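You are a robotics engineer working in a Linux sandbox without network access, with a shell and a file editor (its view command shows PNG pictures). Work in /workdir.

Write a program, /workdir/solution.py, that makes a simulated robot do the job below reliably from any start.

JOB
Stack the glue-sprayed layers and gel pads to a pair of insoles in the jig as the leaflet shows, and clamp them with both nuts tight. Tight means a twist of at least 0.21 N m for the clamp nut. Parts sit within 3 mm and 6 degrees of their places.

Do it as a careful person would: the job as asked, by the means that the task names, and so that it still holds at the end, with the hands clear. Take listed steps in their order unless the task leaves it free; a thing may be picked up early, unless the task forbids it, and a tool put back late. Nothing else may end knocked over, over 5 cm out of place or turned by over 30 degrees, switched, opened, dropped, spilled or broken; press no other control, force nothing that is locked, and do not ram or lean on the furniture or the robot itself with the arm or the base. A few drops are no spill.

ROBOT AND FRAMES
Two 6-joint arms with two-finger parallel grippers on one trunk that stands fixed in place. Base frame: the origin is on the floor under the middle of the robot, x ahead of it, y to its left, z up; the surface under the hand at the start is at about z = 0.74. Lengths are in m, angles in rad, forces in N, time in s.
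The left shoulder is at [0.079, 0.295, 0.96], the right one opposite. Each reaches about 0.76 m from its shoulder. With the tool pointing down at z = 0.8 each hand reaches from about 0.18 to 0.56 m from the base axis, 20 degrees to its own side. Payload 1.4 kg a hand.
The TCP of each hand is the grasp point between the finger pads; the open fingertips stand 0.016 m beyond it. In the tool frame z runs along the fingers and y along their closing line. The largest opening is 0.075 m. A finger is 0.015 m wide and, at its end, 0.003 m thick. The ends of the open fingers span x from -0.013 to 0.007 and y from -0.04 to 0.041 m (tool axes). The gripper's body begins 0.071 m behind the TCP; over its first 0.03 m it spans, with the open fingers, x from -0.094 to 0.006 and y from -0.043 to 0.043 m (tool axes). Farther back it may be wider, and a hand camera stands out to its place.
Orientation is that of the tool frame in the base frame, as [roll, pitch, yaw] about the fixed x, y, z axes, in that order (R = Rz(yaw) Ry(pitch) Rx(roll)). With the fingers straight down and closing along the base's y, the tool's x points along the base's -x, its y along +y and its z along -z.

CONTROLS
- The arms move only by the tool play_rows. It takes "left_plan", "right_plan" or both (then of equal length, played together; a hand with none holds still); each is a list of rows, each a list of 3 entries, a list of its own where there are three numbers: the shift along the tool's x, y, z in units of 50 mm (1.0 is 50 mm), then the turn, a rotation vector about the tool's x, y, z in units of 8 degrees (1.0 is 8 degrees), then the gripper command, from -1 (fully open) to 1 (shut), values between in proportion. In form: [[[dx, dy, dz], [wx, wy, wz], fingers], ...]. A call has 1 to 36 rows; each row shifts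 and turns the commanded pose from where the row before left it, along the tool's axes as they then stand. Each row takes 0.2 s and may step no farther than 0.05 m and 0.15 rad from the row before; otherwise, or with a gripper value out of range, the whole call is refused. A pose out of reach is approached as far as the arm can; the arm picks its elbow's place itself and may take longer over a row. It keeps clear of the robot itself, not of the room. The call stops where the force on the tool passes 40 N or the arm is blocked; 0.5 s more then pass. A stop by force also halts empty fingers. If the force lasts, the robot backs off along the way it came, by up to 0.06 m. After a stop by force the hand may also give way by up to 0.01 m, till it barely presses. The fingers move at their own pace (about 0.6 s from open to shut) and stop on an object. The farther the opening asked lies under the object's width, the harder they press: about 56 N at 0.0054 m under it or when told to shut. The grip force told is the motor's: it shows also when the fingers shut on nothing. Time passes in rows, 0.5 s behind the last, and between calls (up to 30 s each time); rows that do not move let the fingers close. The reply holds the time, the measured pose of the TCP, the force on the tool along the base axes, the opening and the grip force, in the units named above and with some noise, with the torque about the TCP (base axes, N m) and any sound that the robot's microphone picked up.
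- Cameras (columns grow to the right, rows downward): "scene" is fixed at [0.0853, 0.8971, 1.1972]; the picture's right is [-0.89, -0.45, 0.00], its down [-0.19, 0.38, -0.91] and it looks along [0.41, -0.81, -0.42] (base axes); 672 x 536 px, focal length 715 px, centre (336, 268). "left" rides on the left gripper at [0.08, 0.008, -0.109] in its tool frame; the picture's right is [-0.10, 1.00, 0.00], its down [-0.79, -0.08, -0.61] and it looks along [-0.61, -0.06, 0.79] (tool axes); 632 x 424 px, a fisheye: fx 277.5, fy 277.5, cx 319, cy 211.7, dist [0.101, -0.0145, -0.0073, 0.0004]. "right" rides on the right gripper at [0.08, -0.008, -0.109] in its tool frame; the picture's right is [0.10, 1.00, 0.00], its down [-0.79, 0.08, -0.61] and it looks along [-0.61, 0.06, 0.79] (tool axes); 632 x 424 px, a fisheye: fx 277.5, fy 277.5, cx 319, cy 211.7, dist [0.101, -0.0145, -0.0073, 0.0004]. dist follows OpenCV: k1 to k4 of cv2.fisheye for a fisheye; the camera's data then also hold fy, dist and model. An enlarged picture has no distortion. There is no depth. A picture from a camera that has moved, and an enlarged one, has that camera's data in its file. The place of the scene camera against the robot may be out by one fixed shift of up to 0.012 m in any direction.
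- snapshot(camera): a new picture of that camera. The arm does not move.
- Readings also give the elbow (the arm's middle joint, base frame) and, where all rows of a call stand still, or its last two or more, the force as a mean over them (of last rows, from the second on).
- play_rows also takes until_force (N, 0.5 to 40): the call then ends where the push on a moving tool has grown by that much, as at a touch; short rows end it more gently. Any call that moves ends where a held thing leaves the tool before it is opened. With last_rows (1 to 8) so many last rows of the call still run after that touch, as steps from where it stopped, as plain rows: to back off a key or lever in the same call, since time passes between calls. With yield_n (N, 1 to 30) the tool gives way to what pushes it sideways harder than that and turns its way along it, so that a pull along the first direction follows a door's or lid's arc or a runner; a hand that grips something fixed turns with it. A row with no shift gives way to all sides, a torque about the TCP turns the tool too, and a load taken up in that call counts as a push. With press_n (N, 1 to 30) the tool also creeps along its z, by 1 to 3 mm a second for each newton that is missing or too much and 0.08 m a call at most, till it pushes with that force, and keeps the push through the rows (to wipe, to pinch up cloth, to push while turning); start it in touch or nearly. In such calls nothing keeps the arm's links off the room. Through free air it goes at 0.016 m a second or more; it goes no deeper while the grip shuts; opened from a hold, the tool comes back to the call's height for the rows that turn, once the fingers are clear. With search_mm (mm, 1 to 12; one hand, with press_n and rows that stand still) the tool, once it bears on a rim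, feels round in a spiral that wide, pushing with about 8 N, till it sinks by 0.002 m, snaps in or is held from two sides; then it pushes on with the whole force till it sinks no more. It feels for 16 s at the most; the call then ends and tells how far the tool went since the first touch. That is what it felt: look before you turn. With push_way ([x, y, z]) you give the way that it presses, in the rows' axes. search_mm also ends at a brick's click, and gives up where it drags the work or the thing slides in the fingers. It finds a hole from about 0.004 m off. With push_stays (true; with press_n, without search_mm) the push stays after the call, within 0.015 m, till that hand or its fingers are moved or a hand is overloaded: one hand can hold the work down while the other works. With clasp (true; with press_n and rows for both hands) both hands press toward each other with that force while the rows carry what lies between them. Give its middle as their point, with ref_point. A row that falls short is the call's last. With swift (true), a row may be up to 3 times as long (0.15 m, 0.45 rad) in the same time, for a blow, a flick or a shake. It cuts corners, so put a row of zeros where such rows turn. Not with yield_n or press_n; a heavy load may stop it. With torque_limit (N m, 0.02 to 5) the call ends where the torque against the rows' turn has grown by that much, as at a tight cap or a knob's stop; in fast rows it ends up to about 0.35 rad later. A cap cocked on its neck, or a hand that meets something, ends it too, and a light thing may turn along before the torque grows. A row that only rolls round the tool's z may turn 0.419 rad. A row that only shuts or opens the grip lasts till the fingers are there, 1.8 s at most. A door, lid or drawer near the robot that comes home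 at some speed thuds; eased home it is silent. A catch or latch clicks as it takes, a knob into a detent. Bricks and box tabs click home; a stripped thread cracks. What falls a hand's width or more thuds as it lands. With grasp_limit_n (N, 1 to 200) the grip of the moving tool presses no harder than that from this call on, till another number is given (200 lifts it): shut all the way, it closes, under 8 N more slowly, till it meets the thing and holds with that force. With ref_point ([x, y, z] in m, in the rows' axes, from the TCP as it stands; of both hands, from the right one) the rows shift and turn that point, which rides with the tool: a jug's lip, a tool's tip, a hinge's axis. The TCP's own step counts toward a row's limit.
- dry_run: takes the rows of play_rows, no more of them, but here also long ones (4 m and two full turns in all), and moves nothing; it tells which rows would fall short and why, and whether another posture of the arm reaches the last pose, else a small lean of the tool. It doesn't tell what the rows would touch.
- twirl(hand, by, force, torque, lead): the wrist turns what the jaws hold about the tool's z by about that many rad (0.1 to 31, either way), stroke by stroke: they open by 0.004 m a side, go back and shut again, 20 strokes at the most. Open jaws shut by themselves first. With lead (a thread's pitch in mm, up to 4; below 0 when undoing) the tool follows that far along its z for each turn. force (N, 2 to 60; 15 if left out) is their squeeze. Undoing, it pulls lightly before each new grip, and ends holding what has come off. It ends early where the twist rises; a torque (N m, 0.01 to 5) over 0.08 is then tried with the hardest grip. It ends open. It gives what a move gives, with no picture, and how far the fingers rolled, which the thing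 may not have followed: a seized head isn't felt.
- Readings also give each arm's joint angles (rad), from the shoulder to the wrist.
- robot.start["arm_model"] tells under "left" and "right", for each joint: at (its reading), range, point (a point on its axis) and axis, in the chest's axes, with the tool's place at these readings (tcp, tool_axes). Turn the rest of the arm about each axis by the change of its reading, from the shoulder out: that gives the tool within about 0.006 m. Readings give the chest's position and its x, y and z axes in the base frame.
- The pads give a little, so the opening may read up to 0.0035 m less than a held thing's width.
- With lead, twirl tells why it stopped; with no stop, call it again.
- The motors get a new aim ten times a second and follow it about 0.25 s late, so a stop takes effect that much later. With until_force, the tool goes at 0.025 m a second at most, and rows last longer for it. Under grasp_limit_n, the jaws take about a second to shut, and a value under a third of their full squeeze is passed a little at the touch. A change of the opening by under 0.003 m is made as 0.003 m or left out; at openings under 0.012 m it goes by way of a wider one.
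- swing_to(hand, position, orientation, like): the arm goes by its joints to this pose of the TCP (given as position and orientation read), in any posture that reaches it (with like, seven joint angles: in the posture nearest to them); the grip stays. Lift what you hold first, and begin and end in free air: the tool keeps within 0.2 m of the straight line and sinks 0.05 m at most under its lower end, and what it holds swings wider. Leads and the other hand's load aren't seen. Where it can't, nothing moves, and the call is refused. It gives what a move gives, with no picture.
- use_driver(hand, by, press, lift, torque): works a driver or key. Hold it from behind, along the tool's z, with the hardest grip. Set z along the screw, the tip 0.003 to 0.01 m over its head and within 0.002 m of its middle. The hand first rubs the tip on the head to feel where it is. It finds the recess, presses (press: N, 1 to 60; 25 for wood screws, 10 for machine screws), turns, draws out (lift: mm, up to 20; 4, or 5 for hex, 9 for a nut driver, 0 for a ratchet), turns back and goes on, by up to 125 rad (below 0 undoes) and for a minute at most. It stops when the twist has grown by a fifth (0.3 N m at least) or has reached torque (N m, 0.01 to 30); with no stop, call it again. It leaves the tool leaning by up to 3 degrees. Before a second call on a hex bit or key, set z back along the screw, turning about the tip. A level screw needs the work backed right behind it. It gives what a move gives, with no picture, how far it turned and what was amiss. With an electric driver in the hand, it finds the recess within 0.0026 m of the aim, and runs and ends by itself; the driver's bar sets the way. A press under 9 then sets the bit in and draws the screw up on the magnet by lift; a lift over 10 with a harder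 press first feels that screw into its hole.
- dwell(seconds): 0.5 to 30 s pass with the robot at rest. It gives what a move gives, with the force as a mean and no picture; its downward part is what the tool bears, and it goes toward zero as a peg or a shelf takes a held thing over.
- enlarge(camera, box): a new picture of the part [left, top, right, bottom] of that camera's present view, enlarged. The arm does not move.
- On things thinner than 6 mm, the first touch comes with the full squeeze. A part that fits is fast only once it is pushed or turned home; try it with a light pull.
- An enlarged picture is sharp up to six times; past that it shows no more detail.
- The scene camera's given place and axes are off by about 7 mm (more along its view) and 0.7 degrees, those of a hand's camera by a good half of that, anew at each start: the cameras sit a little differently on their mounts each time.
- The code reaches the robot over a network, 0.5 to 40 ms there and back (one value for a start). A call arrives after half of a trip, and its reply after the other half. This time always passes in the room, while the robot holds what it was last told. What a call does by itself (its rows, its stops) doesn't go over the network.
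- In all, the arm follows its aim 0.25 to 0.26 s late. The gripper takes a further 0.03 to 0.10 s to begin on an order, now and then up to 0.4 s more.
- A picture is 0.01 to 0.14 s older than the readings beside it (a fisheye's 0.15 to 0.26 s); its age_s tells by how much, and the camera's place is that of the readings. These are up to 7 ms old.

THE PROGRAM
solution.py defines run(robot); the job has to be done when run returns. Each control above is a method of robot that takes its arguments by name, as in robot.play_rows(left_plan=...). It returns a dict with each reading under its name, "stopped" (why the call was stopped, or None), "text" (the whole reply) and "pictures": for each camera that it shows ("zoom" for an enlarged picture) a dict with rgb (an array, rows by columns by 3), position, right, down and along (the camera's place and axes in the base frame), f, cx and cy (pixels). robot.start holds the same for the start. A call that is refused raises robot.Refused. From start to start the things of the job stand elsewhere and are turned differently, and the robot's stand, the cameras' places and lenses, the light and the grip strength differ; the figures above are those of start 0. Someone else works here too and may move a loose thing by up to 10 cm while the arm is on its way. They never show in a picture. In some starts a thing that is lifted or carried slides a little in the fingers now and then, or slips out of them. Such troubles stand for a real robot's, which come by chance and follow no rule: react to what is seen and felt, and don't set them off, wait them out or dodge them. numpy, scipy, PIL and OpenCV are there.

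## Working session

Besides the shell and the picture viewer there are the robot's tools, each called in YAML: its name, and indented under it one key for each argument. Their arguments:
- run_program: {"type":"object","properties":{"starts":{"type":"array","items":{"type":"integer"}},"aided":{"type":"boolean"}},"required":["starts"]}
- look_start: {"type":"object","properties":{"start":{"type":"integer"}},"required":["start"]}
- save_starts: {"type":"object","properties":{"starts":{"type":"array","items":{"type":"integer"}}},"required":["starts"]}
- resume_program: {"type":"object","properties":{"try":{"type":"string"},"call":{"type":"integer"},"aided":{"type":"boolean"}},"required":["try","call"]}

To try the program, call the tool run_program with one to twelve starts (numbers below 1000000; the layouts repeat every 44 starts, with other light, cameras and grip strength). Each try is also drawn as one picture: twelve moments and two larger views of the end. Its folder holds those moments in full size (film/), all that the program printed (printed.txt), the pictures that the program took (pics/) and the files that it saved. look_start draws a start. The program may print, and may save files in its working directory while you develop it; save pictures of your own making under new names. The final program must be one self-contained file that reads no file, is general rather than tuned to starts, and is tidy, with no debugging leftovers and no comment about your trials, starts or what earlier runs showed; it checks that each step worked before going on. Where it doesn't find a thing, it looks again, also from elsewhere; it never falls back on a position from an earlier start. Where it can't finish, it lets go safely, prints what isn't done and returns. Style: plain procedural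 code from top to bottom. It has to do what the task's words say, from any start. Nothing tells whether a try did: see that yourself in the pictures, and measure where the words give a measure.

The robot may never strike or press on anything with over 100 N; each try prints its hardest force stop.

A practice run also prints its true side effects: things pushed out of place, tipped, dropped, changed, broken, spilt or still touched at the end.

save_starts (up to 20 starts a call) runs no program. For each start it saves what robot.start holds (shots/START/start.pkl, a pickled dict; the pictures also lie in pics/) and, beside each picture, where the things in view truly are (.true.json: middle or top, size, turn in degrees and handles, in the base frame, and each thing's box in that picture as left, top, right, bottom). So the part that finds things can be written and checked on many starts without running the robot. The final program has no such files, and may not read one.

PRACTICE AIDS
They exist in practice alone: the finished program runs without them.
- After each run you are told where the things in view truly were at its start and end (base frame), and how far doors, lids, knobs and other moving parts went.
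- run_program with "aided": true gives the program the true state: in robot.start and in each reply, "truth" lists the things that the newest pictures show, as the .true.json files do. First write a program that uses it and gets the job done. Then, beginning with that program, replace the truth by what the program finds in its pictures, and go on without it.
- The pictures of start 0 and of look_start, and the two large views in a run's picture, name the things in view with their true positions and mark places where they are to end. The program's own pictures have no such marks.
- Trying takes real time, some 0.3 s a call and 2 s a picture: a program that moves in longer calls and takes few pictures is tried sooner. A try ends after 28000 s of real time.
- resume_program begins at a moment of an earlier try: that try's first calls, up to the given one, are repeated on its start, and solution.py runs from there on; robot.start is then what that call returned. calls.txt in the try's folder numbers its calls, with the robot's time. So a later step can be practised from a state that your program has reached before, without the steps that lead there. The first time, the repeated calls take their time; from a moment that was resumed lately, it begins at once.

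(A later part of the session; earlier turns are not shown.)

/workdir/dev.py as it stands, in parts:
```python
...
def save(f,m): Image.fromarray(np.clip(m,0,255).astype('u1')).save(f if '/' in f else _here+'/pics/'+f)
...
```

View /workdir/pics/a.png

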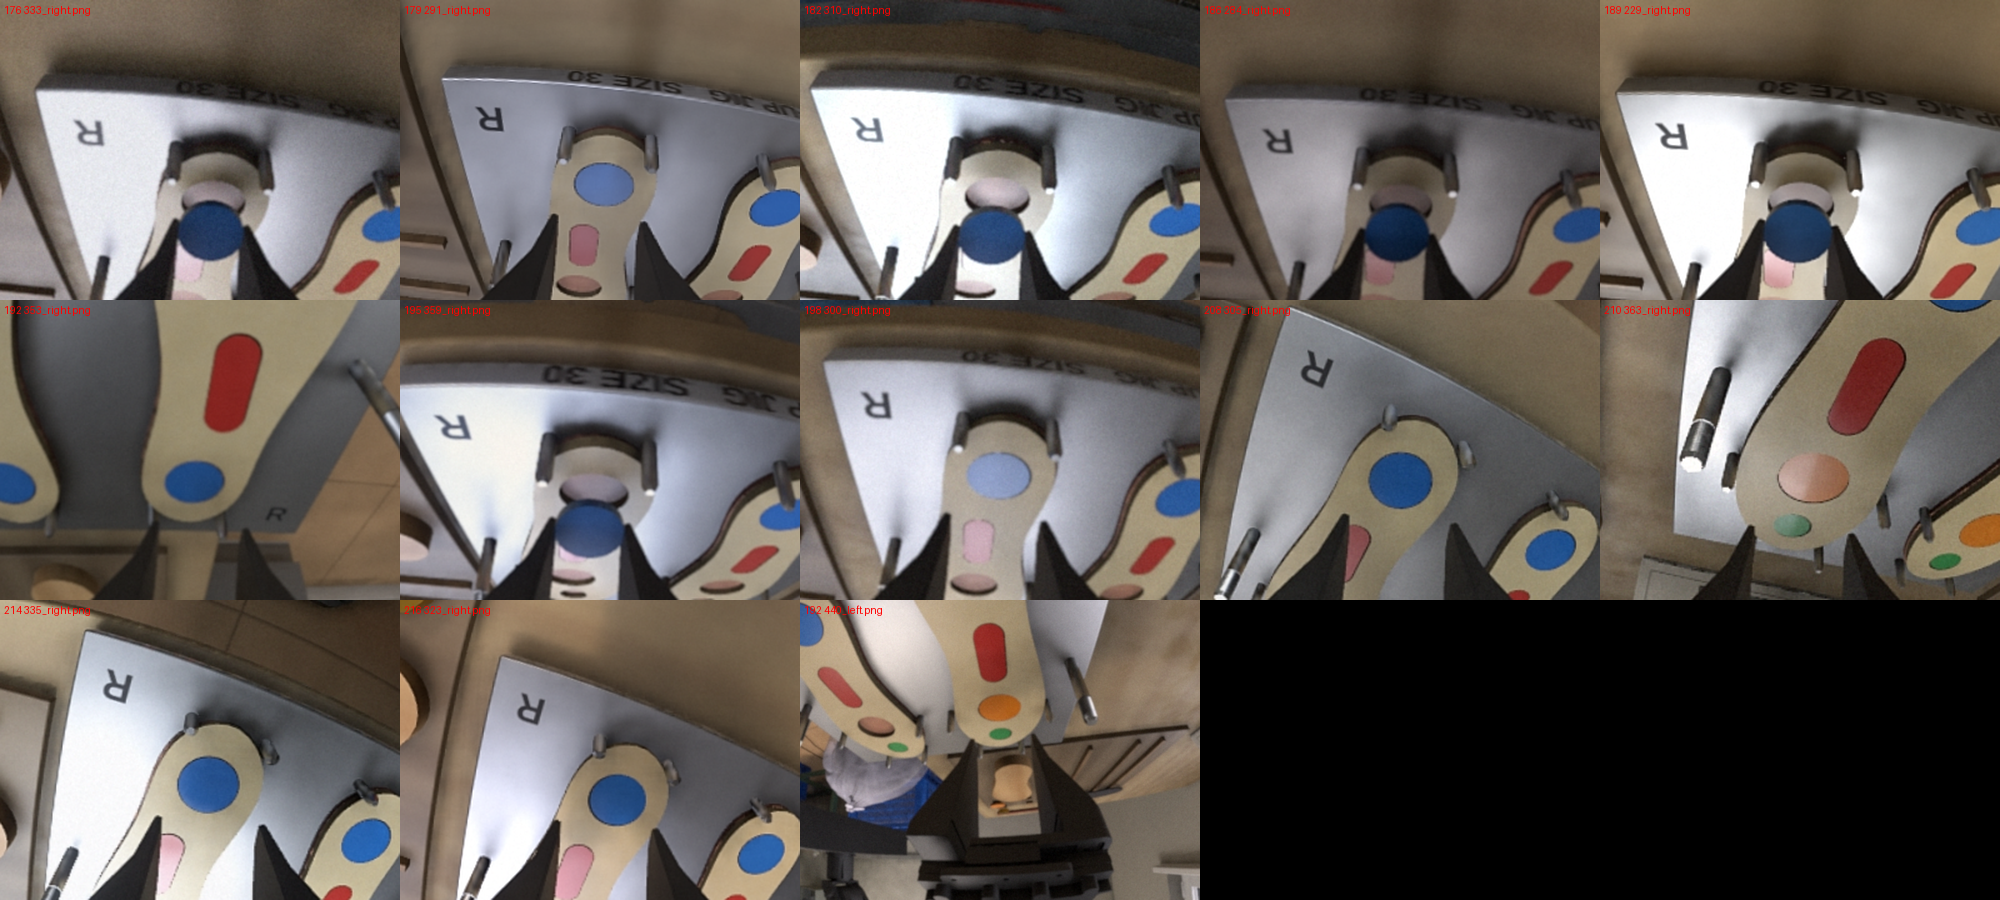

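```bash
cd /workdir; cat > /tmp/t.py <<'EOF'
import glob,os,itertools
from PIL import Image,ImageDraw
ims=[]
for s in (176,182,186,189,195,210):
    d=f'/workdir/runs/062_start{s}'
    z=sorted(int(os.path.basename(f).split('_')[0]) for f in glob.glob(d+'/pics/*zoom.png'))
    w=[f for k in z if k>100 for f in glob.glob(d+'/pics/%03d_*.png'%(k-1))]
    f=[list(g) for r,g in itertools.groupby(w,lambda f:'right' in f) if r][1][-1]
    m=Image.open(f).convert('RGB').crop((160,0,480,240)).resize((480,360),Image.LANCZOS)
    ImageDraw.Draw(m).text((4,4),f'{s} '+os.path.basename(f),fill=(255,0,0));ims.append(m)
M=Image.new('RGB',(480*3,720))
for i,m in enumerate(ims): M.paste(m,(i%3*480,i//3*360))
M.save('pics/a.png')
EOF
python /tmp/t.py
```

```text
(no output)
```

View /workdir/pics/a.png

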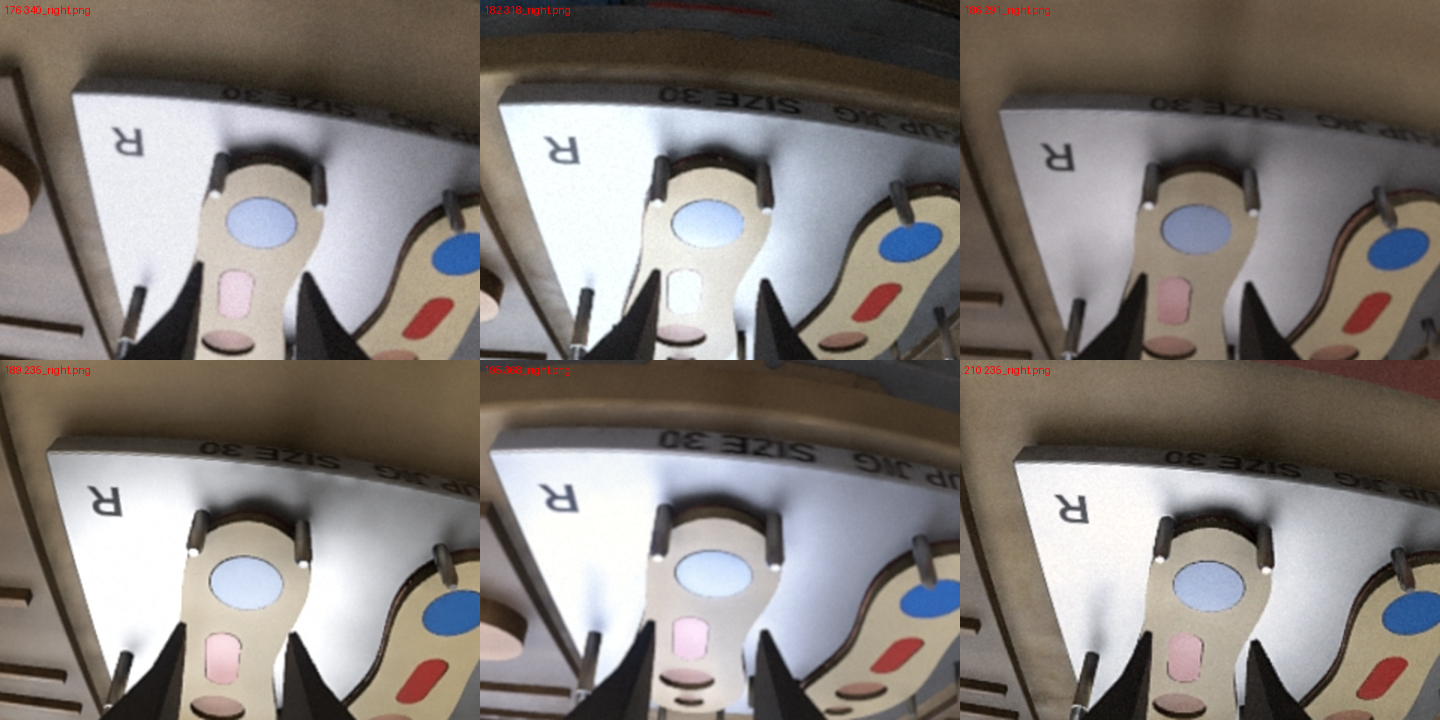

